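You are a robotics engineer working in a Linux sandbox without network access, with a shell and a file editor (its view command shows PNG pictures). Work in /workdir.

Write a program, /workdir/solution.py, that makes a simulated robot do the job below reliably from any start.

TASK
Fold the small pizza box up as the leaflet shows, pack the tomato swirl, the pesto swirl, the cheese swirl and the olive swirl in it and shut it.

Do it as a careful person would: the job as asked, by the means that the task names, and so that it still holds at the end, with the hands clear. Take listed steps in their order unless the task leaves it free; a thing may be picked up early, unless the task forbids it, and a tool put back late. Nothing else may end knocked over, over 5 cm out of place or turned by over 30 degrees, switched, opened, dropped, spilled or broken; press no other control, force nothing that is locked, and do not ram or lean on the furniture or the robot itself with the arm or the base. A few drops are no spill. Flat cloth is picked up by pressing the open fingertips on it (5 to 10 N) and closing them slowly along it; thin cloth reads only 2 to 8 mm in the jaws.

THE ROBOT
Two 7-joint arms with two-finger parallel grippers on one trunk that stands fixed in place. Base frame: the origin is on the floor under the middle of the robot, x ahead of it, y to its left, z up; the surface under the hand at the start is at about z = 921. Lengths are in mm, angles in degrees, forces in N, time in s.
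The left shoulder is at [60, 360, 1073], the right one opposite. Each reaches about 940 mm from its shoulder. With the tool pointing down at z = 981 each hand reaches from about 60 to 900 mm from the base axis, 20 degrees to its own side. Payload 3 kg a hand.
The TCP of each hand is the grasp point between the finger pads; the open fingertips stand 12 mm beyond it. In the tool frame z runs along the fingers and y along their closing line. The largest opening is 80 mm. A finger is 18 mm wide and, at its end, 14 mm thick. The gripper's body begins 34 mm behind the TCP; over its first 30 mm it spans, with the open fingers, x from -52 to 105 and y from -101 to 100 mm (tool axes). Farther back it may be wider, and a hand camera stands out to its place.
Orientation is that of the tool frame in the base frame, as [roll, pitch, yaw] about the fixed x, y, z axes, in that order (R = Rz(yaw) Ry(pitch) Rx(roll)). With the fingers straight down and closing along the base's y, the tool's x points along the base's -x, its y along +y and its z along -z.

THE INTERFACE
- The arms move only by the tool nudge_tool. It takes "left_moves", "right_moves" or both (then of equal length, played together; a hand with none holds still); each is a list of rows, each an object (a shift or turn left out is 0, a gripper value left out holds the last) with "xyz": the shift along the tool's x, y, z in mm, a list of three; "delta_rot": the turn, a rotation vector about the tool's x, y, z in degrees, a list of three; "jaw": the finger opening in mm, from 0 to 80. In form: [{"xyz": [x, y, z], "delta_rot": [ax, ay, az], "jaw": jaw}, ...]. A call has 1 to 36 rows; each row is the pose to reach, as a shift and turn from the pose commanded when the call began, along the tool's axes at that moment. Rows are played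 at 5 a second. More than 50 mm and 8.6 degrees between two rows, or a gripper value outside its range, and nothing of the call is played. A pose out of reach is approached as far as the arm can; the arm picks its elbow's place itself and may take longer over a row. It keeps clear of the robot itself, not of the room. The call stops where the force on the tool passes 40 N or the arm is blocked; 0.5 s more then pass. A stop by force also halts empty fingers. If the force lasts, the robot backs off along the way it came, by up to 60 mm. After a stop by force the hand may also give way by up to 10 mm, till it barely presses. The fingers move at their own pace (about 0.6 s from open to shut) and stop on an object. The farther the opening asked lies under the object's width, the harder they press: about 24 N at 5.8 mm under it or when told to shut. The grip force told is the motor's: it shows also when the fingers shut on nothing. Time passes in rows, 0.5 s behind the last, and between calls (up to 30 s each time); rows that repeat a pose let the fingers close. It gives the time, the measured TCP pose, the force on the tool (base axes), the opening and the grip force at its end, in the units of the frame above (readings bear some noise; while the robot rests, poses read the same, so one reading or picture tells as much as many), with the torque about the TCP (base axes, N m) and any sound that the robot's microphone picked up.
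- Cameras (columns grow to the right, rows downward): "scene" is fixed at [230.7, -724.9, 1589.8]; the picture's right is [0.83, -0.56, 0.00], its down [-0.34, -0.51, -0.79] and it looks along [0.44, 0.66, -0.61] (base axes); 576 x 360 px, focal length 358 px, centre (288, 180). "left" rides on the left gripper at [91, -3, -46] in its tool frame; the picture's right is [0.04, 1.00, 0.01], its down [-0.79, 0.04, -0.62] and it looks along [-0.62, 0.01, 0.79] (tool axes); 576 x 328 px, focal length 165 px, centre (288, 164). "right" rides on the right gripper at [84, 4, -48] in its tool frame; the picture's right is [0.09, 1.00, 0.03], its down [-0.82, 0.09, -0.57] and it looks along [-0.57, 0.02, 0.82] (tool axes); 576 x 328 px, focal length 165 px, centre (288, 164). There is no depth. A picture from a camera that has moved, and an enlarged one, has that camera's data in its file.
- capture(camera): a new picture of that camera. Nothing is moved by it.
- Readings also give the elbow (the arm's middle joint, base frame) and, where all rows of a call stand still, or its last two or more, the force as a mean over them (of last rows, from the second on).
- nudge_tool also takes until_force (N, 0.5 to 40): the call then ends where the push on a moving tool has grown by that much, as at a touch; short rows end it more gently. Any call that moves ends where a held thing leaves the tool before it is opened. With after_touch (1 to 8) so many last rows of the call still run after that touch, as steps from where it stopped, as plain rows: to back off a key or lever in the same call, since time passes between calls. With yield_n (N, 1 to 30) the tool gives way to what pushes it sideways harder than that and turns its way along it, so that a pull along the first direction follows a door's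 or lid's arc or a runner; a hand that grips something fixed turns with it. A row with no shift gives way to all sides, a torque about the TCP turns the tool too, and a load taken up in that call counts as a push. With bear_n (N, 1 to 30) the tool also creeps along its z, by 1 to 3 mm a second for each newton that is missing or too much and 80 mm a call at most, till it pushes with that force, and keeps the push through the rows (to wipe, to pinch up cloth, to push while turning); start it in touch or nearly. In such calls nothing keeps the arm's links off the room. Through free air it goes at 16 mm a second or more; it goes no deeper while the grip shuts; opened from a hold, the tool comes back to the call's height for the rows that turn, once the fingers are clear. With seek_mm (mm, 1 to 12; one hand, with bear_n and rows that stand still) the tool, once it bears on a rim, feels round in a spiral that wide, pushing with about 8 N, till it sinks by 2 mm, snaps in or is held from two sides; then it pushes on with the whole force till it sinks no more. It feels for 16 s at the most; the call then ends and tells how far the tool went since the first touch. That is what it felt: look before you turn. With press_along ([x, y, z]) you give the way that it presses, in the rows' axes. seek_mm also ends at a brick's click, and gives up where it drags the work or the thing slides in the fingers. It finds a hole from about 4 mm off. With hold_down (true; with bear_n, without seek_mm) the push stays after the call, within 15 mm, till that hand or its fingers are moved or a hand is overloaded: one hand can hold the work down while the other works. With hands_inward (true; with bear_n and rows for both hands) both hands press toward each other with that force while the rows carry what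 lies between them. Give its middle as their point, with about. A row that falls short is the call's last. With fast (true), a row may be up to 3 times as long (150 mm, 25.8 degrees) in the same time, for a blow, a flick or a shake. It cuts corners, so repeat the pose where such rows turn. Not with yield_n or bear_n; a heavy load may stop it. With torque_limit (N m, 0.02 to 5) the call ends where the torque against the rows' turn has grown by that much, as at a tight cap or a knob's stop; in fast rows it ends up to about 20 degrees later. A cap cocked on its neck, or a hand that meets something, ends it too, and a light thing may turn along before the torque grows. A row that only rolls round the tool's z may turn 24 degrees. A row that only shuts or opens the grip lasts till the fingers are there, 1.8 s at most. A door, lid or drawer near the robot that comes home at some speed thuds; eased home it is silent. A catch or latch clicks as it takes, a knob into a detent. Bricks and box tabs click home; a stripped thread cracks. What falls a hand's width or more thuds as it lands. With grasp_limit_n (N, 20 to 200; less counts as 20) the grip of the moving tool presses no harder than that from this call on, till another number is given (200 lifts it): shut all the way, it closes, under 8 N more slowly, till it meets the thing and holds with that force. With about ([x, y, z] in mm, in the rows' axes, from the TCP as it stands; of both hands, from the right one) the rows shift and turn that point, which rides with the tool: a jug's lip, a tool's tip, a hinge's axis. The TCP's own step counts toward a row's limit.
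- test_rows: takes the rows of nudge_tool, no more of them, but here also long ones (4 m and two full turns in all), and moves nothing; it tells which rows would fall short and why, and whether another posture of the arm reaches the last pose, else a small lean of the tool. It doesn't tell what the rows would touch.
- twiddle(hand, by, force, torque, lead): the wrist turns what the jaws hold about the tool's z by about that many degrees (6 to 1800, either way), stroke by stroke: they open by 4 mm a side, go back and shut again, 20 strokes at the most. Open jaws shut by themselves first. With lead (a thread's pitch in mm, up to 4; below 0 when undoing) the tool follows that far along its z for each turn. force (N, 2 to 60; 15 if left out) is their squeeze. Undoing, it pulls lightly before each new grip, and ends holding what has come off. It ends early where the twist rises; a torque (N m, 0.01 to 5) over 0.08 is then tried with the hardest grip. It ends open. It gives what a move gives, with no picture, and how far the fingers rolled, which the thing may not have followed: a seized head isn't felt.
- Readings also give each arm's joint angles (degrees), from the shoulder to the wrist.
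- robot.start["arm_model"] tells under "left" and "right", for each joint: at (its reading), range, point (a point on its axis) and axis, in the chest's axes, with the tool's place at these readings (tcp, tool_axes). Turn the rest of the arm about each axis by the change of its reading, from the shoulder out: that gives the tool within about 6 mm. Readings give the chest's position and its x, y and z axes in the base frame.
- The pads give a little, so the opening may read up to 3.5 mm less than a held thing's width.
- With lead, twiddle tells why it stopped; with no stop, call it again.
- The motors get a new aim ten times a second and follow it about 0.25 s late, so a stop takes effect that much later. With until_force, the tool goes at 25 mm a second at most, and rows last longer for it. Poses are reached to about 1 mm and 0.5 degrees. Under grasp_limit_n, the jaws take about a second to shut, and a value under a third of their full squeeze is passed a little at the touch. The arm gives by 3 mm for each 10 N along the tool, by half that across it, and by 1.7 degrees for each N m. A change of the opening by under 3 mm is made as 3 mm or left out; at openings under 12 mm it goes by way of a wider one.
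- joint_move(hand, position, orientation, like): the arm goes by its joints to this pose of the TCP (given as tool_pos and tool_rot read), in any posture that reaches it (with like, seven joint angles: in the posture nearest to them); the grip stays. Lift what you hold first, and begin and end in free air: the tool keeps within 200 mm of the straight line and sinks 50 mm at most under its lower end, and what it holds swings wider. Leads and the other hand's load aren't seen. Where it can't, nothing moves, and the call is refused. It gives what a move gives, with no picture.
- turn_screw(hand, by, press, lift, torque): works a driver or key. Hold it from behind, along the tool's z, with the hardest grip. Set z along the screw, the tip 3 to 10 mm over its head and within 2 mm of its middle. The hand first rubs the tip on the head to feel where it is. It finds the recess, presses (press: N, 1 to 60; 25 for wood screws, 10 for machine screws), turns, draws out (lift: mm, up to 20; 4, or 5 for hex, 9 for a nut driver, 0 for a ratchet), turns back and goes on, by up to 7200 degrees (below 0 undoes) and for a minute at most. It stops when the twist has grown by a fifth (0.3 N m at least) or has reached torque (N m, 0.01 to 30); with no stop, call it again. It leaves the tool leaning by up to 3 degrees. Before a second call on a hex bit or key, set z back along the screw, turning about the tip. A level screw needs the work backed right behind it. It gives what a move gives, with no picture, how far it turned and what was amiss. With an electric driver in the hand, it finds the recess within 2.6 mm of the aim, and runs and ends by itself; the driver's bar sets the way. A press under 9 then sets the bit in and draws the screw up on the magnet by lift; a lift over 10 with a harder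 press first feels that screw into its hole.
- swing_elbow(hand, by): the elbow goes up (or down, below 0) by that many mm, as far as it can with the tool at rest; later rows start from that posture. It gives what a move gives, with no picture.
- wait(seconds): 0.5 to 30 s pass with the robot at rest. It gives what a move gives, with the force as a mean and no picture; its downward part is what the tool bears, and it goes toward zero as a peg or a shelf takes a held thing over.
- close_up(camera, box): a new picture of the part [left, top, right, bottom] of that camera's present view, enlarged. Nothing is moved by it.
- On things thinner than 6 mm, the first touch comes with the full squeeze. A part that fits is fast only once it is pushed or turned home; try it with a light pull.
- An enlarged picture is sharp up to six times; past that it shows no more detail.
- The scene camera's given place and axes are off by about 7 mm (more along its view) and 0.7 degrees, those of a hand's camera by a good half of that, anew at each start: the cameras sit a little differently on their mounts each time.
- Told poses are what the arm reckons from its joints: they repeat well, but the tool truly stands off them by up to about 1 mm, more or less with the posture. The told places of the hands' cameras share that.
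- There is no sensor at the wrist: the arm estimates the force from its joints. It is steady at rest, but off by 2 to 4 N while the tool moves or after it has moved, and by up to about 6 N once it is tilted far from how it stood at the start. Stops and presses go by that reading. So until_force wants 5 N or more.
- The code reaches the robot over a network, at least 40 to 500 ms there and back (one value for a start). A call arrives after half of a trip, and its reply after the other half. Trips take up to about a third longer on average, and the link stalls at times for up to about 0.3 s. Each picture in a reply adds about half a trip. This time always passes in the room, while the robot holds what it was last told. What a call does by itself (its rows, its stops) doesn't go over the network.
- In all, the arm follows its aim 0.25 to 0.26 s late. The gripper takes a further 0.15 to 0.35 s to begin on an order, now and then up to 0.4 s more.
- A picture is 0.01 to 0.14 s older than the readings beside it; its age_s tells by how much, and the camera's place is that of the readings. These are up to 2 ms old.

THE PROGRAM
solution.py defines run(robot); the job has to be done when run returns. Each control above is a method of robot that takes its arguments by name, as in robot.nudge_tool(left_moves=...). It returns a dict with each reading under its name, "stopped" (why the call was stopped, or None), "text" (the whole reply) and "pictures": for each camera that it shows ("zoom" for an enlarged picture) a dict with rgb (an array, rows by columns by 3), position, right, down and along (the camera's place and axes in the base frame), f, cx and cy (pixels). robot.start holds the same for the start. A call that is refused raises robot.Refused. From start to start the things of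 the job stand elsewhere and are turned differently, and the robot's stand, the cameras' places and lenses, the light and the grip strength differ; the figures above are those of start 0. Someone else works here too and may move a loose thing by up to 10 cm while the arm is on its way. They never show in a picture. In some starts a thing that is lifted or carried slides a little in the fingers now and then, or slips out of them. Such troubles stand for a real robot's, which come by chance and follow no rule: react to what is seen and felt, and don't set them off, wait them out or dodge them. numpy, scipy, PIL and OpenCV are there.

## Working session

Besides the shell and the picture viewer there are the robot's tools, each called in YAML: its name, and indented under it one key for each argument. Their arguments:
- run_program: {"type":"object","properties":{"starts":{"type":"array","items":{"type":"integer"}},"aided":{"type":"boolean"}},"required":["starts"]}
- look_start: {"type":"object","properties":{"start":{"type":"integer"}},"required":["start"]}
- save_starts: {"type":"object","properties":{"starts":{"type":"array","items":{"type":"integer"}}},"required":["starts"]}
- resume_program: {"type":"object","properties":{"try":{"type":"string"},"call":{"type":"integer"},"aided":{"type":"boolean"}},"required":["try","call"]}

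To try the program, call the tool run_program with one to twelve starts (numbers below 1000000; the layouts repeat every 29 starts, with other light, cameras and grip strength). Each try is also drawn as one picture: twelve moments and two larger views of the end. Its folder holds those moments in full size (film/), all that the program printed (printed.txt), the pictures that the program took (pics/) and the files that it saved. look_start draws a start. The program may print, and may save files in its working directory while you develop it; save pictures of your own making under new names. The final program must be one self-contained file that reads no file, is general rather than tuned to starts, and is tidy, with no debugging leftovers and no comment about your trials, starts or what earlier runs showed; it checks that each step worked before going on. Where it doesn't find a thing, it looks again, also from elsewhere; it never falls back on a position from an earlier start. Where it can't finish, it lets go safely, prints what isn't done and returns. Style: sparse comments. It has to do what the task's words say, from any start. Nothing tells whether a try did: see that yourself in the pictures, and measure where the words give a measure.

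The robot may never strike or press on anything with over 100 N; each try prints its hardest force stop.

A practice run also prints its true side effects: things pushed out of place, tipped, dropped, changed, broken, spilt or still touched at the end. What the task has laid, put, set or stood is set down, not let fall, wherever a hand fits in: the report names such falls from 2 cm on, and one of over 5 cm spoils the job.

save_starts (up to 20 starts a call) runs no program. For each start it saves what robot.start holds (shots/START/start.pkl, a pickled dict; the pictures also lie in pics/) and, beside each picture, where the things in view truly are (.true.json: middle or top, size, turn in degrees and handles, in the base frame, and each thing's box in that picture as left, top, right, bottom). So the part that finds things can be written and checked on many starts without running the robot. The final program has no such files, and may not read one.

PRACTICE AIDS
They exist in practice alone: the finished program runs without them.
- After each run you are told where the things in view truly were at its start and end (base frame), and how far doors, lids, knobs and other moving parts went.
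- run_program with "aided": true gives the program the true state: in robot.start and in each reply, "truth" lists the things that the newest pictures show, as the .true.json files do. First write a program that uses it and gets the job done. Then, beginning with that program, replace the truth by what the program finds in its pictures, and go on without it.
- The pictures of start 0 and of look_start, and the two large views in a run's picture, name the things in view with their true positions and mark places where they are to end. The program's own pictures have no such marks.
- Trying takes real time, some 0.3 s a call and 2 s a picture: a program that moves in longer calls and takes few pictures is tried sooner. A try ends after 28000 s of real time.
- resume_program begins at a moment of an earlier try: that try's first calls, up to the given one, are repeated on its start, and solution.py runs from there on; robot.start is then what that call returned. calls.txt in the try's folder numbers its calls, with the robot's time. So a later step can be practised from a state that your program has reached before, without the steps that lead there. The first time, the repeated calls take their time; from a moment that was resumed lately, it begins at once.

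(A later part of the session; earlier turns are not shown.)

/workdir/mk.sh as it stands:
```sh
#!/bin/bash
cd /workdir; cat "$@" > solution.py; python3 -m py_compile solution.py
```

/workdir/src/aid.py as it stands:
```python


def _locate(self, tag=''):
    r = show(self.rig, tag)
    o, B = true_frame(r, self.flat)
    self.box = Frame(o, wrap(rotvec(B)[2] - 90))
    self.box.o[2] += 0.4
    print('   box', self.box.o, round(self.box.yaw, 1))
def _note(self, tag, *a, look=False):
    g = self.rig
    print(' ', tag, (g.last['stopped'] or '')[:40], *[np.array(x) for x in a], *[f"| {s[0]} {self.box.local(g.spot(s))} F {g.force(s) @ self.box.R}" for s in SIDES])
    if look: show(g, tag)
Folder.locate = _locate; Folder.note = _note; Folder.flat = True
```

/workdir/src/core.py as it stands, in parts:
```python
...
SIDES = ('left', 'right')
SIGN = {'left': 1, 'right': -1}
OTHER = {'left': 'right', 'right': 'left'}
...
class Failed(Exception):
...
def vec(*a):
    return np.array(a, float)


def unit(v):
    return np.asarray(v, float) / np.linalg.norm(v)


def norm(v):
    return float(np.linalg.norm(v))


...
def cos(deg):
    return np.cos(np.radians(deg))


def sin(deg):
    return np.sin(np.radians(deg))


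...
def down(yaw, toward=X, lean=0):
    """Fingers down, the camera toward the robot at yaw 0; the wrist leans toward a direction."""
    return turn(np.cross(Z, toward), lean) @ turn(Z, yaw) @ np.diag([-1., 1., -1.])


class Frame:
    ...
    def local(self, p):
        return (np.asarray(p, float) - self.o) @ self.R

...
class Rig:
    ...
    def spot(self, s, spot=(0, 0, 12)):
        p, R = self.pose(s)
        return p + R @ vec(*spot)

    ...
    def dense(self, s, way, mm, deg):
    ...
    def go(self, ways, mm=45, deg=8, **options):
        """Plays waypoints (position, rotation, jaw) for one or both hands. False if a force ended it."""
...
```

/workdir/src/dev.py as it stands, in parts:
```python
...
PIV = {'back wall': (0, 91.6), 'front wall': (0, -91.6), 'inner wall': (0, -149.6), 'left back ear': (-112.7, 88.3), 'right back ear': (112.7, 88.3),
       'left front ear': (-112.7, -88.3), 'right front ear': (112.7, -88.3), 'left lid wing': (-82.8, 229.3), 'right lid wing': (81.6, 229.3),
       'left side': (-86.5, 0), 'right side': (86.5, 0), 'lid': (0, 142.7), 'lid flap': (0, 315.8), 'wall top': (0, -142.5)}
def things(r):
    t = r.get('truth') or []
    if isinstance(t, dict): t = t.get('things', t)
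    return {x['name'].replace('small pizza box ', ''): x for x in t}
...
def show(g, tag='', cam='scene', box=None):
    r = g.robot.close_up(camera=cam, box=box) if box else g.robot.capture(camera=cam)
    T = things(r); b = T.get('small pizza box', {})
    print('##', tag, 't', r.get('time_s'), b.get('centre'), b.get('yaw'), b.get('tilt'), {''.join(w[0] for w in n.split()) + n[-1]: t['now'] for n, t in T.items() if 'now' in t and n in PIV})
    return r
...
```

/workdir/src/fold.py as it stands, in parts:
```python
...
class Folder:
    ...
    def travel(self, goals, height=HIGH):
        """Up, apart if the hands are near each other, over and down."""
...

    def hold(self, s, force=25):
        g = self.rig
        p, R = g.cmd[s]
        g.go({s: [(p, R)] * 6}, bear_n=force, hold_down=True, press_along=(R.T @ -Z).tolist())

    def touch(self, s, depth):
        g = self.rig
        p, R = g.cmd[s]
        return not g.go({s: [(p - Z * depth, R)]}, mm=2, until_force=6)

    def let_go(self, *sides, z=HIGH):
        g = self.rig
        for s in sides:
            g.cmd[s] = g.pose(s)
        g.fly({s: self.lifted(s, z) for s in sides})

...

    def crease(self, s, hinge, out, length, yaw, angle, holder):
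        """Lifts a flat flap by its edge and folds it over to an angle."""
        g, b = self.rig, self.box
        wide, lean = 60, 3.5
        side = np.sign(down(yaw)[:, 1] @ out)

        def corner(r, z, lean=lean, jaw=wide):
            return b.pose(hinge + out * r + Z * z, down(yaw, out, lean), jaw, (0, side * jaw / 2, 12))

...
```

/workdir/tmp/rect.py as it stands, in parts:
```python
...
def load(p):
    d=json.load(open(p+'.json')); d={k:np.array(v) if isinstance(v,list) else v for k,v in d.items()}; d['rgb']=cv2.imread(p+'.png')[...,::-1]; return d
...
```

View /workdir/runs/015_start26/film.png

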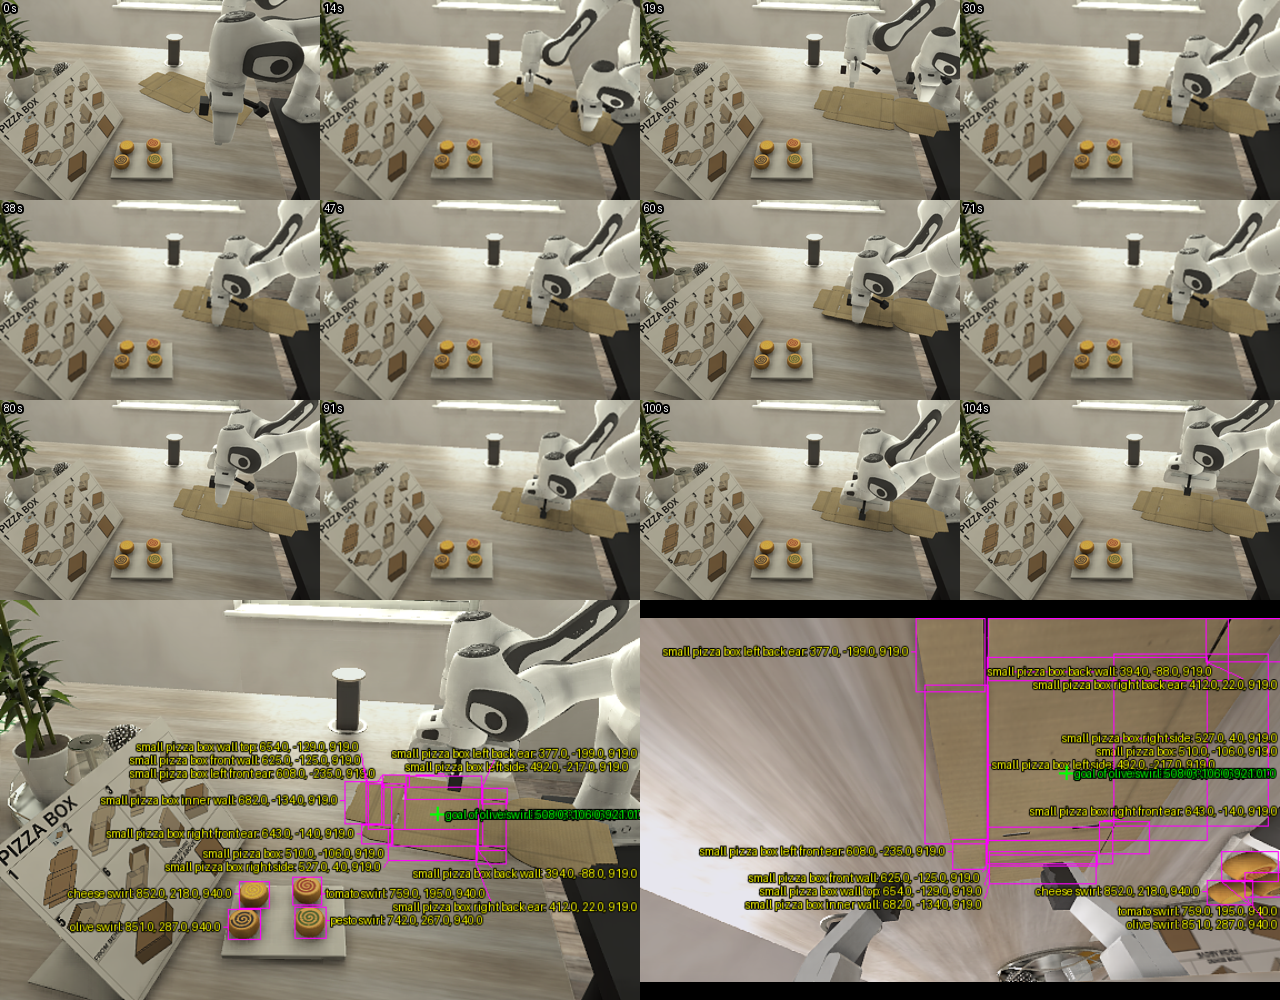

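```bash
cd /workdir
cat > src/clash.py <<'EOF'

BOXES = [((-9, -14, -6), (9, 14, 12)), ((-11, -26, -34), (11, 26, -6)), ((-23, -100, -60), (23, 100, -34)), ((-31, -102, -104), (31, 102, -60)),
         ((-57, -25, -92), (-22, 25, -48)), ((22, -12, -95), (92, 12, -60)), ((85, -24, -85), (108, 24, -44)), ((-47, -47, -200), (47, 47, -104))]
def _pts():
    out = []
    for lo, hi in BOXES:
        ax = [np.linspace(a, b, int((b - a) / 12) + 2) for a, b in zip(lo, hi)]
        G = np.stack(np.meshgrid(*ax), -1).reshape(-1, 3)
        out.append(G[((G == lo) | (G == hi)).sum(1) >= 2])
    return np.vstack(out)
HPTS = _pts()
def hand_gap(a, b):
    best = 1e9
    for (p, R), (q, Q) in ((a[:2], b[:2]), (b[:2], a[:2])):
        P = (HPTS @ R.T + p - q) @ Q
        for lo, hi in BOXES:
            d = np.maximum(np.array(lo) - P, P - np.array(hi))
            best = min(best, (np.linalg.norm(np.maximum(d, 0), axis=1) + np.minimum(d.max(1), 0)).min())
    return best
_go = Rig.go
def _checked(self, ways, mm=45, deg=8, **o):
    W = {s: self.dense(s, ways[s], mm, deg) if s in ways else [self.cmd[s]] for s in SIDES}
    n = max(len(w) for w in W.values()); gaps = []
    for i in range(0, n):
        a, b = (W[s][min(i, len(W[s]) - 1)] for s in SIDES)
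        gaps.append(hand_gap(a, b) if norm(a[0] - b[0]) < 330 else 99)
    if min(gaps) < 14: print('   !! hand gap %.0f at row %d/%d t %s' % (min(gaps), np.argmin(gaps), n, self.last.get('time_s')))
    return _go(self, ways, mm, deg, **o)
Rig.go = _checked
EOF
python3 - <<'EOF'
s=open('/workdir/src/fold.py').read()
i=s.index("    def crease(")
s=s[:i]+'''    def pry(self, s, hinge, out, length, yaw, top=50, jaw=80, lean=2.8, bite=9):
        """Lifts a flat flap off the table by pressing a finger pad on its edge."""
        g, b = self.rig, self.box
        toe = (0, np.sign(down(yaw)[:, 1] @ out) * jaw / 2, 12)

        def at(r, z):
            return b.pose(hinge + out * r + Z * z, down(yaw, out, lean), jaw, toe)

        def where():
            p = b.local(g.spot(s, toe)) - hinge
            return vec(p @ out, p[2])

        for attempt in range(4):
            yield at(length + 9, 9)
            self.touch(s, 16)
            floor = where()[1]
            g.go({s: [at(length - bite, floor)] * 2}, mm=5)
            edge = where()[0]
            self.note('bite', where())
            arc = [at(edge - length + (length - bite) * cos(a), floor + (length - bite) * sin(a)) for a in np.arange(4, top + 1, 4)]
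            g.go({s: arc})
            reach = norm(where() - (edge - length, floor))
            self.note('top', where(), reach, look=True)
            g.go({s: [at((length + 9) * cos(top - 15), (length + 9) * sin(top - 15)), at(length + 12, 25)]}, mm=12)
            if reach > length - bite / 2:
                return
            bite += 1.5
        raise Failed('a flap would not come off the table')

    def lift_flap(self, s, holder, *a, **k):
        for i, pose in enumerate(self.pry(s, *a, **k)):
            if i == 0:
                self.travel({s: pose, OTHER[s]: holder})
                self.hold(OTHER[s], 28, self.box.R @ a[1] * 0.25)
            else:
                self.rig.go({s: [pose]})
'''
s=s.replace('''    def hold(self, s, force=25):
        g = self.rig
        p, R = g.cmd[s]
        g.go({s: [(p, R)] * 6}, bear_n=force, hold_down=True, press_along=(R.T @ -Z).tolist())''','''    def hold(self, s, force=25, brace=0):
        g = self.rig
        p, R = g.cmd[s]
        g.go({s: [(p, R)] * 6}, bear_n=force, hold_down=True, press_along=(R.T @ unit(brace - Z)).tolist())''')
open('/workdir/src/fold.py','w').write(s)
EOF
cat > src/e7.py <<'EOF'

def run(robot):
    f=Folder(robot); g=f.rig; g.scene=robot.start['pictures']['scene']
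    f.locate(); f.flat=False
    for s in SIDES:
        k=SIGN[s]; b=f.box
        f.lift_flap(s,b.pose((0,-68*k,9),down(90*k,-Y*k,20),0),vec(0,86.5*k,0),Y*k,51,0)
        f.let_go(*SIDES); f.locate('pried')
    for s,seq in (('left',[(90,0),(90,20),(110,0),(125,0),(135,0),(135,0)]),('right',[(140,0),(150,0),(170,0)])):
        k=SIGN[s]; b=f.box; hinge=vec(0,86.5*k,1.6); out=Y*k
        def arc(a,r=42):
            return b.pose(hinge+out*(r*cos(a)+1.6*sin(a))+Z*(r*sin(a)-1.6*cos(a)),down(-90*k,out,np.interp(a,[0,90],[4,20])),0,(-9,0,12))
        f.travel({s:arc(3,62),OTHER[s]:b.pose((0,-40*k,8),down(90*k,-Y*k,8),0)}); f.hold(OTHER[s],25)
        prev=3
        for a,wait in seq:
            g.go({s:[arc(x) for x in np.arange(prev,a,7)]+[arc(a)]*2},mm=10)
            f.note('at %d'%a,b.local(g.spot(s,(-9,0,12)))-hinge); 
            if wait: robot.wait(seconds=wait)
            n=('right' if k>0 else 'left')+' side'
            t1=things(robot.capture(camera=s)).get(n,{}).get('now')
            g.go({s:[arc(x) for x in np.arange(a,a-61,-12)]}); prev=a-60
            print('   max',t1,'rest',things(robot.capture(camera=s)).get(n,{}).get('now'))
        g.go({s:[arc(prev,75)]})
        f.let_go(*SIDES); f.locate('over')
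    robot.wait(seconds=30); f.locate('later')
EOF
./mk.sh src/core.py src/fold.py src/dev.py src/aid.py src/clash.py src/e7.py
```

```text
(no output)
```

resume_program:
  try: "014_start26"
  call: 11
  aided: true

```text
start 26: the program crashed; ended at 77 s after 35 calls; force stops 1, the hardest at 40 N; side effects: bake box is still touched; picture: runs/016_start26/film.png
truly, at the start (base frame, mm): small pizza box middle [706.0, -223.0, 919.0], turned 60.0 degrees; tomato swirl middle [759.0, 195.0, 940.0], turned -152.0 degrees; small pizza box inside top [704.0, -223.0, 920.0], turned 60.0 degrees; pesto swirl middle [742.0, 267.0, 940.0], turned -112.0 degrees; cheese swirl middle [852.0, 218.0, 940.0], turned -30.0 degrees; olive swirl middle [851.0, 287.0, 940.0], turned -65.0 degrees; small pizza box left lid wing middle [453.0, -197.0, 919.0], turned to 0.0 degrees (shut 90.0, open 0.0); small pizza box left back ear middle [549.0, -263.0, 919.0], turned to 0.0 degrees (shut 90.0, open 0.0); small pizza box lid middle [506.0, -110.0, 919.0], turned to 0.0 degrees (shut 90.0, open 0.0); small pizza box back wall middle [604.0, -165.0, 919.0], turned to -0.0 degrees (shut 90.0, open 0.0); small pizza box lid flap middle [413.0, -57.0, 919.0], turned to 0.0 degrees (shut 90.0, open 0.0); small pizza box right lid wing middle [554.0, -20.0, 919.0], turned to 0.0 degrees (shut 90.0, open 0.0); small pizza box left side middle [650.0, -321.0, 919.0], turned to 0.0 degrees (shut 90.0, open 0.0); small serving board middle [785.0, 254.0, 923.0], turned -82.0 degrees; small pizza box right back ear middle [660.0, -68.0, 919.0], turned to 0.0 degrees (shut 90.0, open 0.0); small pizza box right side middle [761.0, -126.0, 919.0], turned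 to 0.0 degrees (shut 90.0, open 0.0)
truly, at the end (base frame, mm): small pizza box middle [513.0, -89.0, 919.0], turned 82.0 degrees; tomato swirl middle [759.0, 195.0, 940.0], turned -152.0 degrees; small pizza box inside top [511.0, -89.0, 921.0], turned 82.0 degrees; pesto swirl middle [742.0, 267.0, 940.0], turned -112.0 degrees; cheese swirl middle [852.0, 218.0, 940.0], turned -30.0 degrees; olive swirl middle [851.0, 287.0, 940.0], turned -65.0 degrees; small pizza box left side middle [497.0, -200.0, 919.0], turned to 0.5 degrees (shut 90.0, open 0.0); small pizza box right side middle [528.0, 20.0, 927.0], turned to 18.7 degrees (shut 90.0, open 0.0); small pizza box left back ear middle [381.0, -184.0, 919.0], turned to 0.1 degrees (shut 90.0, open 0.0); small pizza box back wall middle [397.0, -73.0, 919.0], turned to 0.2 degrees (shut 90.0, open 0.0); small pizza box front wall middle [629.0, -106.0, 919.0], turned to 0.0 degrees (shut 90.0, open 0.0); small pizza box left front ear middle [613.0, -217.0, 919.0], turned to 0.1 degrees (shut 90.0, open 0.0); small pizza box right back ear middle [413.0, 37.0, 927.0], turned to 0.0 degrees (shut 90.0, open 0.0); small pizza box right front ear middle [645.0, 3.0, 927.0], turned to 0.1 degrees (shut 90.0, open 0.0); small pizza box wall top middle [657.0, -110.0, 919.0], turned to -0.0 degrees (shut 90.0, open 0.0); small pizza box inner wall middle [685.0, -114.0, 919.0], turned to 0.0 degrees (shut 90.0, open 0.0)
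truly, parts that move: small pizza box left lid wing turns from 90 (shut) to 0 (open) degrees: 0 at the start, 0 to 0 on the way, 0 at the end; small pizza box left back ear turns from 90 (shut) to 0 (open) degrees: 0 at the start, 0 to 0.1 on the way, 0.1 at the end; small pizza box lid turns from 90 (shut) to 0 (open) degrees: 0 at the start, -2 to 0 on the way, -2 at the end; small pizza box back wall turns from 90 (shut) to 0 (open) degrees: -0 at the start, -0 to 0.9 on the way, 0.2 at the end; small pizza box lid flap turns from 90 (shut) to 0 (open) degrees: 0 at the start, 0 to 0 on the way, 0 at the end; small pizza box right lid wing turns from 90 (shut) to 0 (open) degrees: 0 at the start, 0 to 0.1 on the way, 0.1 at the end; small pizza box left side turns from 90 (shut) to 0 (open) degrees: 0 at the start, 0 to 0.5 on the way, 0.5 at the end; small pizza box right back ear turns from 90 (shut) to 0 (open) degrees: 0 at the start, 0 to 0 on the way, 0 at the end
7.1   2.9] F [-0.1  0.7  0.1]
   !! hand gap 11 at row 11/12 t 43.9
  top  [27.9 31.3] 41.48868516880471 | l [ 2.9 68.   6.8] F [0.7 1.3 3.2] | r [  0.2 -74.4  33.3] F [-0.5 -0.8 -0.8]
## top t None [509.0, -109.0, 919.0] 81.0 0 {'rse': 18.7, 'lse': 0.5, 'rber': 0.0, 'rfer': 0.1, 'lber': 0.1, 'lfer': 0.1, 'bwl': 0.3, 'fwl': 0.0, 'wtp': -0.0, 'iwl': 0.0}
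  bite  [40.7  1.2] | l [ 3.  68.   6.9] F [0.9 1.  0.6] | r [  0.6 -87.3   3.2] F [-0.6 -1.1  0.6]
   !! hand gap 1 at row 11/12 t 52.9
  top  [16.6 31. ] 40.33210693510352 | l [ 2.9 68.   6.9] F [0.8 0.5 0.3] | r [  0.5 -63.1  33. ] F [-0.9 -0.3 -0.9]
## top t None [510.0, -97.0, 919.0] 82.0 0 {'lse': 0.4, 'rse': 18.7, 'lber': 0.1, 'fwl': 0.0, 'rfer': 0.1, 'lfer': 0.1, 'rber': 0.0, 'bwl': 0.2, 'wtp': -0.0, 'iwl': 0.0}
   !! hand gap 11 at row 0/5 t 55.9
  bite  [39.3  1.3] | l [ 2.9 68.   6.9] F [ 1.2  1.  -0.2] | r [  0.3 -85.8   3.2] F [ 0.7 -0.4  0.6]
   !! hand gap -1 at row 11/12 t 62.2
  top  [14.1 29.6] 38.556980029187784 | l [ 2.9 68.   6.9] F [0.8 0.9 0.5] | r [ -0.4 -60.7  31.5] F [ 0.5 -1.6 -1.1]
## top t None [512.0, -94.0, 919.0] 82.0 0 {'lse': 0.5, 'rse': 18.7, 'lber': 0.1, 'fwl': 0.0, 'bwl': 0.2, 'lfer': 0.1, 'rfer': 0.1, 'rber': 0.0, 'wtp': -0.0, 'iwl': 0.0}
   !! hand gap 9 at row 0/5 t 65.2
  bite  [37.7  1.1] | l [ 2.9 68.   6.9] F [1.5 0.8 0.6] | r [  0.7 -84.3   3. ] F [-0.4 -1.8  0.5]
   !! hand gap -3 at row 10/12 t 71.7
  top  [12.2 29. ] 37.847387455182194 | l [ 2.9 68.   6.9] F [1.9 0.7 0.1] | r [  0.1 -58.8  30.9] F [ 0.3 -0.6 -1.2]
## top t None [512.0, -89.0, 919.0] 82.0 0 {'lse': 0.5, 'rse': 18.7, 'lber': 0.1, 'fwl': 0.0, 'bwl': 0.2, 'lfer': 0.1, 'rber': 0.0, 'rfer': 0.1, 'wtp': -0.0, 'iwl': 0.0}
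   !! hand gap 4 at row 0/6 t 74.8
Traceback (most recent call last):
  File "solution.py", line 368, in run
    f.lift_flap(s,b.pose((0,-68*k,9),down(90*k,-Y*k,20),0),vec(0,86.5*k,0),Y*k,51,0)
    ~~~~~~~~~~~^^^^^^^^^^^^^^^^^^^^^^^^^^^^^^^^^^^^^^^^^^^^^^^^^^^^^^^^^^^^^^^^^^^^^
  File "solution.py", line 283, in lift_flap
    for i, pose in enumerate(self.pry(s, *a, **k)):
                   ~~~~~~~~~^^^^^^^^^^^^^^^^^^^^^^
  File "solution.py", line 280, in pry
    raise Failed('a flap would not come off the table')
<run_path>.Failed: a flap would not come off the table
```

```bash
cd /workdir && cut -c1-190 $(ls -d runs/* | tail -1)/printed.txt | head -40
```

```text
##  t None [504.0, -115.0, 919.0] 81.0 0 {'ld': -2.0, 'fwl': 0.0, 'bwl': 0.9, 'llwg': 0.0, 'wtp': -0.0, 'rse': 0.1, 'rfer': 0.1, 'rlwg': 0.1, 'iwl': 0.0, 'lfp': 0.0}
   box [ 503.8 -115.1  917.4] -8.6
  bite  [49.4  1.4] | l [ 1.  95.9  2.9] F [ 1.4 18.3  1.9] | r [  1.6 -66.7   5.9] F [-6.4 -8.6 26.5]
   !! hand gap 9 at row 11/12 t 28.0
  top  [33.4 37.8] 50.345212965057826 | l [ 1.5 80.  38.9] F [-1.5 17.8  9.6] | r [  2.3 -68.1   5.8] F [ -3.  -12.   25.6]
## top t None [506.0, -117.0, 919.0] 81.0 0 {'rse': 45.4, 'lse': 0.2, 'rber': 0.0, 'rfer': 0.1, 'lber': 0.1, 'lfer': 0.1, 'fwl': 0.0, 'bwl': 0.4, 'wtp': -0.0, 'iwl': 0.0}
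## pried t None [505.0, -115.0, 919.0] 81.0 0 {'rse': 18.7, 'lse': 0.2, 'rber': 0.0, 'rfer': 0.1, 'lber': 0.1, 'lfer': 0.1, 'bwl': 0.4, 'fwl': 0.0, 'wtp': -0.0, 'iwl': 0.0}
   box [ 505.2 -115.4  917.4] -8.6
  bite stopped in row 5 (left hand): the force  [50.6  1.4] | l [ 3.  67.9  7. ] F [0.1 0.7 2.6] | r [  1.2 -97.1   2.9] F [-0.1  0.7  0.1]
   !! hand gap 11 at row 11/12 t 43.9
  top  [27.9 31.3] 41.48868516880471 | l [ 2.9 68.   6.8] F [0.7 1.3 3.2] | r [  0.2 -74.4  33.3] F [-0.5 -0.8 -0.8]
## top t None [509.0, -109.0, 919.0] 81.0 0 {'rse': 18.7, 'lse': 0.5, 'rber': 0.0, 'rfer': 0.1, 'lber': 0.1, 'lfer': 0.1, 'bwl': 0.3, 'fwl': 0.0, 'wtp': -0.0, 'iwl': 0.0}
  bite  [40.7  1.2] | l [ 3.  68.   6.9] F [0.9 1.  0.6] | r [  0.6 -87.3   3.2] F [-0.6 -1.1  0.6]
   !! hand gap 1 at row 11/12 t 52.9
  top  [16.6 31. ] 40.33210693510352 | l [ 2.9 68.   6.9] F [0.8 0.5 0.3] | r [  0.5 -63.1  33. ] F [-0.9 -0.3 -0.9]
## top t None [510.0, -97.0, 919.0] 82.0 0 {'lse': 0.4, 'rse': 18.7, 'lber': 0.1, 'fwl': 0.0, 'rfer': 0.1, 'lfer': 0.1, 'rber': 0.0, 'bwl': 0.2, 'wtp': -0.0, 'iwl': 0.0}
   !! hand gap 11 at row 0/5 t 55.9
  bite  [39.3  1.3] | l [ 2.9 68.   6.9] F [ 1.2  1.  -0.2] | r [  0.3 -85.8   3.2] F [ 0.7 -0.4  0.6]
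   !! hand gap -1 at row 11/12 t 62.2
  top  [14.1 29.6] 38.556980029187784 | l [ 2.9 68.   6.9] F [0.8 0.9 0.5] | r [ -0.4 -60.7  31.5] F [ 0.5 -1.6 -1.1]
## top t None [512.0, -94.0, 919.0] 82.0 0 {'lse': 0.5, 'rse': 18.7, 'lber': 0.1, 'fwl': 0.0, 'bwl': 0.2, 'lfer': 0.1, 'rfer': 0.1, 'rber': 0.0, 'wtp': -0.0, 'iwl': 0.0}
   !! hand gap 9 at row 0/5 t 65.2
  bite  [37.7  1.1] | l [ 2.9 68.   6.9] F [1.5 0.8 0.6] | r [  0.7 -84.3   3. ] F [-0.4 -1.8  0.5]
   !! hand gap -3 at row 10/12 t 71.7
  top  [12.2 29. ] 37.847387455182194 | l [ 2.9 68.   6.9] F [1.9 0.7 0.1] | r [  0.1 -58.8  30.9] F [ 0.3 -0.6 -1.2]
## top t None [512.0, -89.0, 919.0] 82.0 0 {'lse': 0.5, 'rse': 18.7, 'lber': 0.1, 'fwl': 0.0, 'bwl': 0.2, 'lfer': 0.1, 'rber': 0.0, 'rfer': 0.1, 'wtp': -0.0, 'iwl': 0.0}
   !! hand gap 4 at row 0/6 t 74.8
Traceback (most recent call last):
  File "solution.py", line 368, in run
    f.lift_flap(s,b.pose((0,-68*k,9),down(90*k,-Y*k,20),0),vec(0,86.5*k,0),Y*k,51,0)
    ~~~~~~~~~~~^^^^^^^^^^^^^^^^^^^^^^^^^^^^^^^^^^^^^^^^^^^^^^^^^^^^^^^^^^^^^^^^^^^^^
  File "solution.py", line 283, in lift_flap
    for i, pose in enumerate(self.pry(s, *a, **k)):
                   ~~~~~~~~~^^^^^^^^^^^^^^^^^^^^^^
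  File "solution.py", line 280, in pry
    raise Failed('a flap would not come off the table')
```

```bash
cd /workdir && python3 - <<'EOF'
s=open('src/fold.py').read()
s=s.replace("self.hold(OTHER[s], 28, self.box.R @ a[1] * 0.25)","self.hold(OTHER[s], 22, self.box.R @ a[1] * 0.25)").replace("bite=9","bite=7.5").replace("self.note('top', where(), reach, look=True)","self.note('top', where(), round(reach,1))")
s=s.replace("            g.go({s: [at(length - bite, floor)] * 2}, mm=5)\n","            if not g.go({s: [at(length - bite, floor)] * 2}, mm=4): raise Failed(g.last['text'])\n")
open('src/fold.py','w').write(s)
s=open('src/dev.py').read()
s=s.replace("""print('##', tag, 't', r.get('time_s'), b.get('centre'), b.get('yaw'), b.get('tilt'), {''.join(w[0] for w in n.split()) + n[-1]: t['now'] for n, t in T.items() if 'now' in t and n in PIV})""",
"""print('##', tag, g.last.get('time_s'), b.get('centre'), b.get('yaw'), b.get('tilt') or '', *['%s %.0f' % (''.join(w[0] for w in n.split()) + n[-1], t['now']) for n, t in sorted(T.items()) if 'now' in t and n in PIV and abs(t['now']) > 1.5])""")
open('src/dev.py','w').write(s)
s=open('src/aid.py').read()
s=s.replace("    print('   box', self.box.o, round(self.box.yaw, 1))\n","")
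open('src/aid.py','w').write(s)
s=open('src/e7.py').read()
s=s.replace("f.hold(OTHER[s],25)","f.hold(OTHER[s],20)").replace("(0,-68*k,9)","(0,-74*k,9)")
open('src/e7.py','w').write(s)
EOF
./mk.sh src/core.py src/fold.py src/dev.py src/aid.py src/clash.py src/e7.py
```

```text
(no output)
```

resume_program:
  try: "014_start26"
  call: 11
  aided: true

```text
start 26: the program ran to its end; ended at 178 s after 71 calls; force stops 0; side effects: none; picture: runs/017_start26/film.png
truly, at the start (base frame, mm): small pizza box middle [706.0, -223.0, 919.0], turned 60.0 degrees; tomato swirl middle [759.0, 195.0, 940.0], turned -152.0 degrees; small pizza box inside top [704.0, -223.0, 920.0], turned 60.0 degrees; pesto swirl middle [742.0, 267.0, 940.0], turned -112.0 degrees; cheese swirl middle [852.0, 218.0, 940.0], turned -30.0 degrees; olive swirl middle [851.0, 287.0, 940.0], turned -65.0 degrees; small pizza box left lid wing middle [453.0, -197.0, 919.0], turned to 0.0 degrees (shut 90.0, open 0.0); small pizza box left back ear middle [549.0, -263.0, 919.0], turned to 0.0 degrees (shut 90.0, open 0.0); small pizza box lid middle [506.0, -110.0, 919.0], turned to 0.0 degrees (shut 90.0, open 0.0); small pizza box back wall middle [604.0, -165.0, 919.0], turned to -0.0 degrees (shut 90.0, open 0.0); small pizza box lid flap middle [413.0, -57.0, 919.0], turned to 0.0 degrees (shut 90.0, open 0.0); small pizza box right lid wing middle [554.0, -20.0, 919.0], turned to 0.0 degrees (shut 90.0, open 0.0); small pizza box left side middle [650.0, -321.0, 919.0], turned to 0.0 degrees (shut 90.0, open 0.0); small serving board middle [785.0, 254.0, 923.0], turned -82.0 degrees; small pizza box right back ear middle [660.0, -68.0, 919.0], turned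 to 0.0 degrees (shut 90.0, open 0.0); small pizza box right side middle [761.0, -126.0, 919.0], turned to 0.0 degrees (shut 90.0, open 0.0)
truly, at the end (base frame, mm): small pizza box middle [509.0, -112.0, 919.0], turned 81.0 degrees; tomato swirl middle [759.0, 195.0, 940.0], turned -152.0 degrees; small pizza box inside top [507.0, -111.0, 921.0], turned 81.0 degrees; pesto swirl middle [742.0, 267.0, 940.0], turned -112.0 degrees; cheese swirl middle [852.0, 218.0, 940.0], turned -30.0 degrees; olive swirl middle [851.0, 287.0, 940.0], turned -65.0 degrees; small pizza box right side middle [524.0, -19.0, 944.0], turned to 73.4 degrees (shut 90.0, open 0.0); small pizza box left side middle [492.0, -222.0, 919.0], turned to 0.4 degrees (shut 90.0, open 0.0); small pizza box right back ear middle [408.0, -1.0, 943.0], turned to -0.3 degrees (shut 90.0, open 0.0); small pizza box right front ear middle [640.0, -37.0, 943.0], turned to -0.1 degrees (shut 90.0, open 0.0); small pizza box back wall middle [393.0, -94.0, 919.0], turned to 0.2 degrees (shut 90.0, open 0.0); small pizza box front wall middle [625.0, -130.0, 919.0], turned to 0.1 degrees (shut 90.0, open 0.0); small pizza box left back ear middle [377.0, -204.0, 919.0], turned to -0.0 degrees (shut 90.0, open 0.0); small pizza box left front ear middle [608.0, -240.0, 919.0], turned to -0.0 degrees (shut 90.0, open 0.0); small pizza box wall top middle [654.0, -134.0, 919.0], turned to -0.1 degrees (shut 90.0, open 0.0); small pizza box inner wall middle [682.0, -138.0, 919.0], turned to -0.1 degrees (shut 90.0, open 0.0)
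truly, parts that move: small pizza box left lid wing turns from 90 (shut) to 0 (open) degrees: 0 at the start, 0 to 0 on the way, 0 at the end; small pizza box left back ear turns from 90 (shut) to 0 (open) degrees: 0 at the start, 0 to 0.1 on the way, -0 at the end; small pizza box lid turns from 90 (shut) to 0 (open) degrees: 0 at the start, -2 to 0 on the way, -0.4 at the end; small pizza box back wall turns from 90 (shut) to 0 (open) degrees: -0 at the start, -0 to 2.7 on the way, 0.2 at the end; small pizza box lid flap turns from 90 (shut) to 0 (open) degrees: 0 at the start, 0 to 0 on the way, 0 at the end; small pizza box right lid wing turns from 90 (shut) to 0 (open) degrees: 0 at the start, 0 to 0.1 on the way, 0.1 at the end; small pizza box left side turns from 90 (shut) to 0 (open) degrees: 0 at the start, 0 to 1.3 on the way, 0.4 at the end; small pizza box right back ear turns from 90 (shut) to 0 (open) degrees: 0 at the start, -0.3 to 0 on the way, -0.3 at the end
##  18.6 [504.0, -115.0, 919.0] 81.0  ld -2
  bite  [49.6  1.6] | l [ 1.3 96.1  3.1] F [-0.2 15.4  2. ] | r [  1.7 -73.3   5.9] F [-3.3 -8.1 20. ]
  top  [27.3 33.6] 43.0 | l [-0.3 73.9 35.6] F [ 1.1  1.3 -0.2] | r [  2.3 -73.7   5.9] F [-1.2 -8.4 19.4]
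  bite  [48.9  1.7] | l [ 1.1 95.4  3.4] F [-0.7 16.1  0.7] | r [  2.5 -73.2   5.9] F [-1.6 -8.3 21.1]
  top  [30.8 34.7] 46.7 | l [ 1.6 77.3 36.4] F [-0.6 11.4  4.6] | r [  2.7 -74.    5.9] F [-1.  -9.6 20.7]
## pried 43.8 [506.0, -115.0, 919.0] 81.0  rse 22
  bite  [49.7  0.9] | l [ 1.7 74.1  6.6] F [-2.8  9.2 20.4] | r [ -0.2 -96.2   2.8] F [ -0.9 -17.    2.2]
  top  [40.  34.5] 53.2 | l [ 3.6 79.3  7.4] F [-0.9 20.1 17.8] | r [  1.7 -86.6  35.9] F [ -0.4 -32.7   2.7]
## pried 59.5 [507.0, -113.0, 919.0] 81.0  rse 22
  at 90  [-0.2  3.6 42.5] | l [-0.2 98.5 41. ] F [2.4 4.8 0. ] | r [  1.5 -40.    3.9] F [-3.5 -2.9 19.9]
   max 85.5 rest 42.5
  at 90  [-0.3  2.9 42.6] | l [-0.4 97.9 41.2] F [ 1.9  4.6 -0.6] | r [  1.6 -40.    3.9] F [-3.4 -2.5 19.8]
   max 86.1 rest 49.7
  at 110  [  0.7 -11.9  40.5] | l [ 0.6 83.1 39. ] F [2.2 4.9 1.5] | r [  1.9 -40.1   4.1] F [-2.3 -2.9 19.1]
   max 106.4 rest 55.7
  at 125  [  0.4 -21.7  36.4] | l [ 0.4 73.3 34.9] F [2.1 5.9 1.2] | r [  2.  -40.1   4.1] F [-2.2 -2.9 19.4]
   max 121.5 rest 64.3
  at 135  [ -0.2 -28.3  31.7] | l [-0.2 66.7 30.2] F [3.5 4.  2.7] | r [  2.  -40.2   4.1] F [-1.8 -2.6 19.3]
   max 132.9 rest 73.5
  at 135  [ -0.9 -28.4  31.8] | l [-0.9 66.6 30.3] F [2.7 4.1 2.1] | r [  2.2 -40.1   4.1] F [-1.9 -2.9 19.3]
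   max 133.0 rest 73.5
## over 121.7 [507.0, -113.0, 919.0] 81.0  rse 74
  at 140  [ 0.5 31.9 29.1] | l [ 2.4 41.4  4.8] F [-0.9  7.7 20.2] | r [  0.5 -63.   27.6] F [-0.3 -1.9  0.9]
   max 0.4 rest 0.4
  at 150  [ 0.5 36.7 23.6] | l [ 2.5 41.2  4.8] F [-0.3  7.2 19.8] | r [  0.5 -58.3  22.1] F [ 0.  -1.9  1.8]
   max 0.4 rest 0.4
  at 170  [-0.2 42.1 10.1] | l [ 2.6 41.   4.8] F [-0.2  6.9 19.8] | r [ -0.2 -52.8   8.6] F [-0.1 -0.2  1.9]
   max 0.4 rest 0.4
## over 147.1 [509.0, -112.0, 919.0] 81.0  rse 73
## later 147.1 [509.0, -112.0, 919.0] 81.0  rse 73
```

```bash
cd /workdir
python3 - <<'EOF'
s=open('src/fold.py').read()
s=s.replace("""        def at(r, z):
            return b.pose(hinge + out * r + Z * z, down(yaw, out, lean), jaw, toe)""","""        def at(r, z):
            return b.pose(hinge + out * r + Z * z, down(yaw, out, np.interp(z, [10, 35], [lean, 14])), jaw, toe)""")
open('src/fold.py','w').write(s)
s=open('src/e7.py').read()
s=s.replace("(0,-74*k,9)","(0,-40*k,9)").replace("[(90,0),(90,20),(110,0),(125,0),(135,0),(135,0)]","[(135,0),(135,3),(135,10),(135,30),(150,0)]").replace("[(140,0),(150,0),(170,0)]","[(145,0),(155,0),(165,0),(175,0)]")
s=s.replace("for x in np.arange(a,a-61,-12)]}); prev=a-60","for x in np.arange(a,a-81,-10)]}); prev=a-80")
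open('src/e7.py','w').write(s)
EOF
./mk.sh src/core.py src/fold.py src/dev.py src/aid.py src/clash.py src/e7.py
```

```text
(no output)
```

resume_program:
  try: "014_start26"
  call: 11
  aided: true

```text
start 26: the program ran to its end; ended at 203 s after 68 calls; force stops 1, the hardest at 40 N; side effects: none; picture: runs/018_start26/film.png
truly, at the start (base frame, mm): small pizza box middle [706.0, -223.0, 919.0], turned 60.0 degrees; tomato swirl middle [759.0, 195.0, 940.0], turned -152.0 degrees; small pizza box inside top [704.0, -223.0, 920.0], turned 60.0 degrees; pesto swirl middle [742.0, 267.0, 940.0], turned -112.0 degrees; cheese swirl middle [852.0, 218.0, 940.0], turned -30.0 degrees; olive swirl middle [851.0, 287.0, 940.0], turned -65.0 degrees; small pizza box left lid wing middle [453.0, -197.0, 919.0], turned to 0.0 degrees (shut 90.0, open 0.0); small pizza box left back ear middle [549.0, -263.0, 919.0], turned to 0.0 degrees (shut 90.0, open 0.0); small pizza box lid middle [506.0, -110.0, 919.0], turned to 0.0 degrees (shut 90.0, open 0.0); small pizza box back wall middle [604.0, -165.0, 919.0], turned to -0.0 degrees (shut 90.0, open 0.0); small pizza box lid flap middle [413.0, -57.0, 919.0], turned to 0.0 degrees (shut 90.0, open 0.0); small pizza box right lid wing middle [554.0, -20.0, 919.0], turned to 0.0 degrees (shut 90.0, open 0.0); small pizza box left side middle [650.0, -321.0, 919.0], turned to 0.0 degrees (shut 90.0, open 0.0); small serving board middle [785.0, 254.0, 923.0], turned -82.0 degrees; small pizza box right back ear middle [660.0, -68.0, 919.0], turned to 0.0 degrees (shut 90.0, open 0.0); small pizza box right side middle [761.0, -126.0, 919.0], turned to 0.0 degrees (shut 90.0, open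 0.0)
truly, at the end (base frame, mm): small pizza box middle [511.0, -110.0, 919.0], turned 82.0 degrees; tomato swirl middle [759.0, 195.0, 940.0], turned -152.0 degrees; small pizza box inside top [509.0, -110.0, 921.0], turned 82.0 degrees; pesto swirl middle [742.0, 267.0, 940.0], turned -112.0 degrees; cheese swirl middle [852.0, 218.0, 940.0], turned -30.0 degrees; olive swirl middle [851.0, 287.0, 940.0], turned -65.0 degrees; small pizza box right side middle [523.0, -21.0, 944.0], turned to 81.9 degrees (shut 90.0, open 0.0); small pizza box left side middle [495.0, -221.0, 919.0], turned to 0.5 degrees (shut 90.0, open 0.0); small pizza box right front ear middle [640.0, -35.0, 944.0], turned to -5.1 degrees (shut 90.0, open 0.0); small pizza box right back ear middle [408.0, -2.0, 944.0], turned to -5.1 degrees (shut 90.0, open 0.0); small pizza box front wall middle [627.0, -127.0, 919.0], turned to 0.0 degrees (shut 90.0, open 0.0); small pizza box back wall middle [395.0, -94.0, 919.0], turned to 0.2 degrees (shut 90.0, open 0.0); small pizza box left back ear middle [379.0, -205.0, 919.0], turned to 0.1 degrees (shut 90.0, open 0.0); small pizza box left front ear middle [611.0, -238.0, 919.0], turned to 0.1 degrees (shut 90.0, open 0.0); small pizza box wall top middle [655.0, -131.0, 919.0], turned to -0.0 degrees (shut 90.0, open 0.0); small pizza box inner wall middle [684.0, -135.0, 919.0], turned to -0.0 degrees (shut 90.0, open 0.0)
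truly, parts that move: small pizza box left lid wing turns from 90 (shut) to 0 (open) degrees: 0 at the start, 0 to 0 on the way, 0 at the end; small pizza box left back ear turns from 90 (shut) to 0 (open) degrees: 0 at the start, 0 to 0.1 on the way, 0.1 at the end; small pizza box lid turns from 90 (shut) to 0 (open) degrees: 0 at the start, -2 to 0 on the way, -0.4 at the end; small pizza box back wall turns from 90 (shut) to 0 (open) degrees: -0 at the start, -0 to 0.9 on the way, 0.2 at the end; small pizza box lid flap turns from 90 (shut) to 0 (open) degrees: 0 at the start, 0 to 0 on the way, 0 at the end; small pizza box right lid wing turns from 90 (shut) to 0 (open) degrees: 0 at the start, 0 to 0.1 on the way, 0.1 at the end; small pizza box left side turns from 90 (shut) to 0 (open) degrees: 0 at the start, 0 to 1 on the way, 0.5 at the end; small pizza box right back ear turns from 90 (shut) to 0 (open) degrees: 0 at the start, -17.5 to 0.1 on the way, -5.1 at the end
##  18.6 [504.0, -115.0, 919.0] 81.0  ld -2
   !! hand gap 14 at row 2/8 t 24.6
   !! hand gap -2 at row 4/6 t 26.5
  bite  [49.6  1.6] | l [ 0.6 96.2  3.3] F [ 0.1 15.5  2.3] | r [  0.7 -38.4   5.9] F [-4.7 -7.8 21.5]
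   !! hand gap -3 at row 2/12 t 28.3
  top  [34.1 37.4] 50.4 | l [ 1.3 81.5 46.1] F [ 1.4 14.7  5.4] | r [  1.5 -39.5   5.9] F [ -4.2 -10.2  19.4]
## pried 34.0 [505.0, -115.0, 919.0] 81.0  rse 18
   !! hand gap 13 at row 2/8 t 40.4
   !! hand gap -2 at row 5/6 t 42.3
  bite  [48.7  1. ] | l [ 1.8 40.1  6.6] F [-1.7 10.4 20.8] | r [  1.  -95.2   2.6] F [  0.1 -17.2   1.4]
   !! hand gap -5 at row 2/12 t 44.2
  top stopped in row 3 (left hand): the force  [48.4  1.7] 50.7 | l [ 2.1 40.7  7. ] F [2.7 1.1 1. ] | r [  1.1 -94.9   3.2] F [-0.1  1.   0.2]
   !! hand gap 8 at row 0/6 t 45.2
## pried 49.0 [509.0, -111.0, 919.0] 82.0  rse 18
  at 135  [  0.5 -28.4  32.9] | l [ 0.5 66.5 31.4] F [1.8 3.2 2.9] | r [  0.6 -40.    4. ] F [-4.5 -3.  19.1]
   max 132.1 rest 68.4
  at 135  [  0.1 -27.3  32.2] | l [ 0.1 67.6 30.7] F [3.6 4.6 1.5] | r [  0.8 -40.    4. ] F [-3.7 -1.6 20.9]
   max 132.5 rest 76.8
  at 135  [  0.  -28.2  31.9] | l [ 0.  66.8 30.4] F [3.1 2.4 3.2] | r [  0.9 -40.    4. ] F [-3.  -1.3 20.5]
   max 132.9 rest 78.9
  at 135  [  0.1 -27.7  31.6] | l [ 0.1 67.2 30.1] F [1.8 5.1 1. ] | r [  1.1 -40.    4. ] F [-2.5 -1.8 20.2]
   max 133.2 rest 79.2
  at 150  [  0.4 -33.4  26.6] | l [ 0.4 61.5 25.1] F [-1.5  6.8 10.4] | r [  1.4 -40.    4. ] F [-1.3 -2.  19.6]
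   max 143.1 rest 82.0
## over 136.2 [509.0, -112.0, 919.0] 82.0  rber -5 rfer -5 rse 82
  at 145  [-0.7 33.8 24.5] | l [ 2.3 41.9  4.8] F [-1.4  7.6 19.9] | r [ -0.7 -61.2  23. ] F [-0.6 -1.   1.6]
   max 0.5 rest 0.5
  at 155  [-0.8 37.6 18.5] | l [ 2.3 41.6  4.8] F [-1.   6.8 19.7] | r [ -0.8 -57.4  17. ] F [ 0.3 -1.4  2.1]
   max 0.5 rest 0.5
  at 165  [-1.3 40.8 12. ] | l [ 2.5 41.4  4.8] F [-0.8  6.1 19.7] | r [ -1.3 -54.2  10.5] F [ 0.5 -1.9  1.2]
   max 0.5 rest 0.5
   !! hand gap 13 at row 13/15 t 162.2
  at 175  [-0.3 41.9  7.7] | l [ 2.4 41.   4.7] F [ 0.1  5.8 19.5] | r [ -0.3 -53.    6.2] F [-1.6 -0.9  8.6]
   !! hand gap 13 at row 0/9 t 166.0
   max 0.5 rest 0.5
## over 171.9 [511.0, -110.0, 919.0] 82.0  rber -5 rfer -5 rse 82
## later 171.9 [511.0, -110.0, 919.0] 82.0  rber -5 rfer -5 rse 82
```

```bash
cd /workdir
python3 - <<'EOF'
import json,glob
for f in sorted(glob.glob('shots/0/pics/*scene*.true.json'))[:1]:
    d=json.load(open(f)); d=d.get('things',d) if isinstance(d,dict) else d
    for t in d:
        if any(k in t['name'] for k in ('right side','front ear','inner','top')) or t['name']=='small pizza box': print(t)
EOF
```

```text
{'name': 'small pizza box', 'centre': [673.0, -105.0, 923.0], 'size': [173.0, 183.0, 3.0], 'yaw': 148.0, 'tilt': 0, 'foot_top_z': [921.0, 924.0], 'box': [264, 179, 330, 224]}
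{'name': 'small pizza box right side', 'centre': [578.0, -45.0, 923.0], 'moves': 'turns', 'axis': [0.53, 0.85, 0.0], 'pivot': [600.0, -59.0, 923.0], 'now': 0.0, 'shut_open': [90.0, 0.0], 'box': [245, 181, 265, 224]}
{'name': 'small pizza box right front ear', 'centre': [641.0, 54.0, 923.0], 'handles': [[657.0, 71.0, 923.0]], 'moves': 'turns', 'axis': [0.85, -0.53, 0.0], 'pivot': [625.0, 30.0, 923.0], 'now': -0.0, 'shut_open': [90.0, 0.0], 'box': [249, 169, 265, 181]}
{'name': 'small pizza box wall top', 'centre': [751.0, 18.0, 923.0], 'moves': 'turns', 'axis': [0.85, -0.53, 0.0], 'pivot': [749.0, 15.0, 923.0], 'now': -0.0, 'shut_open': [90.0, 0.0], 'box': [267, 168, 320, 170]}
```

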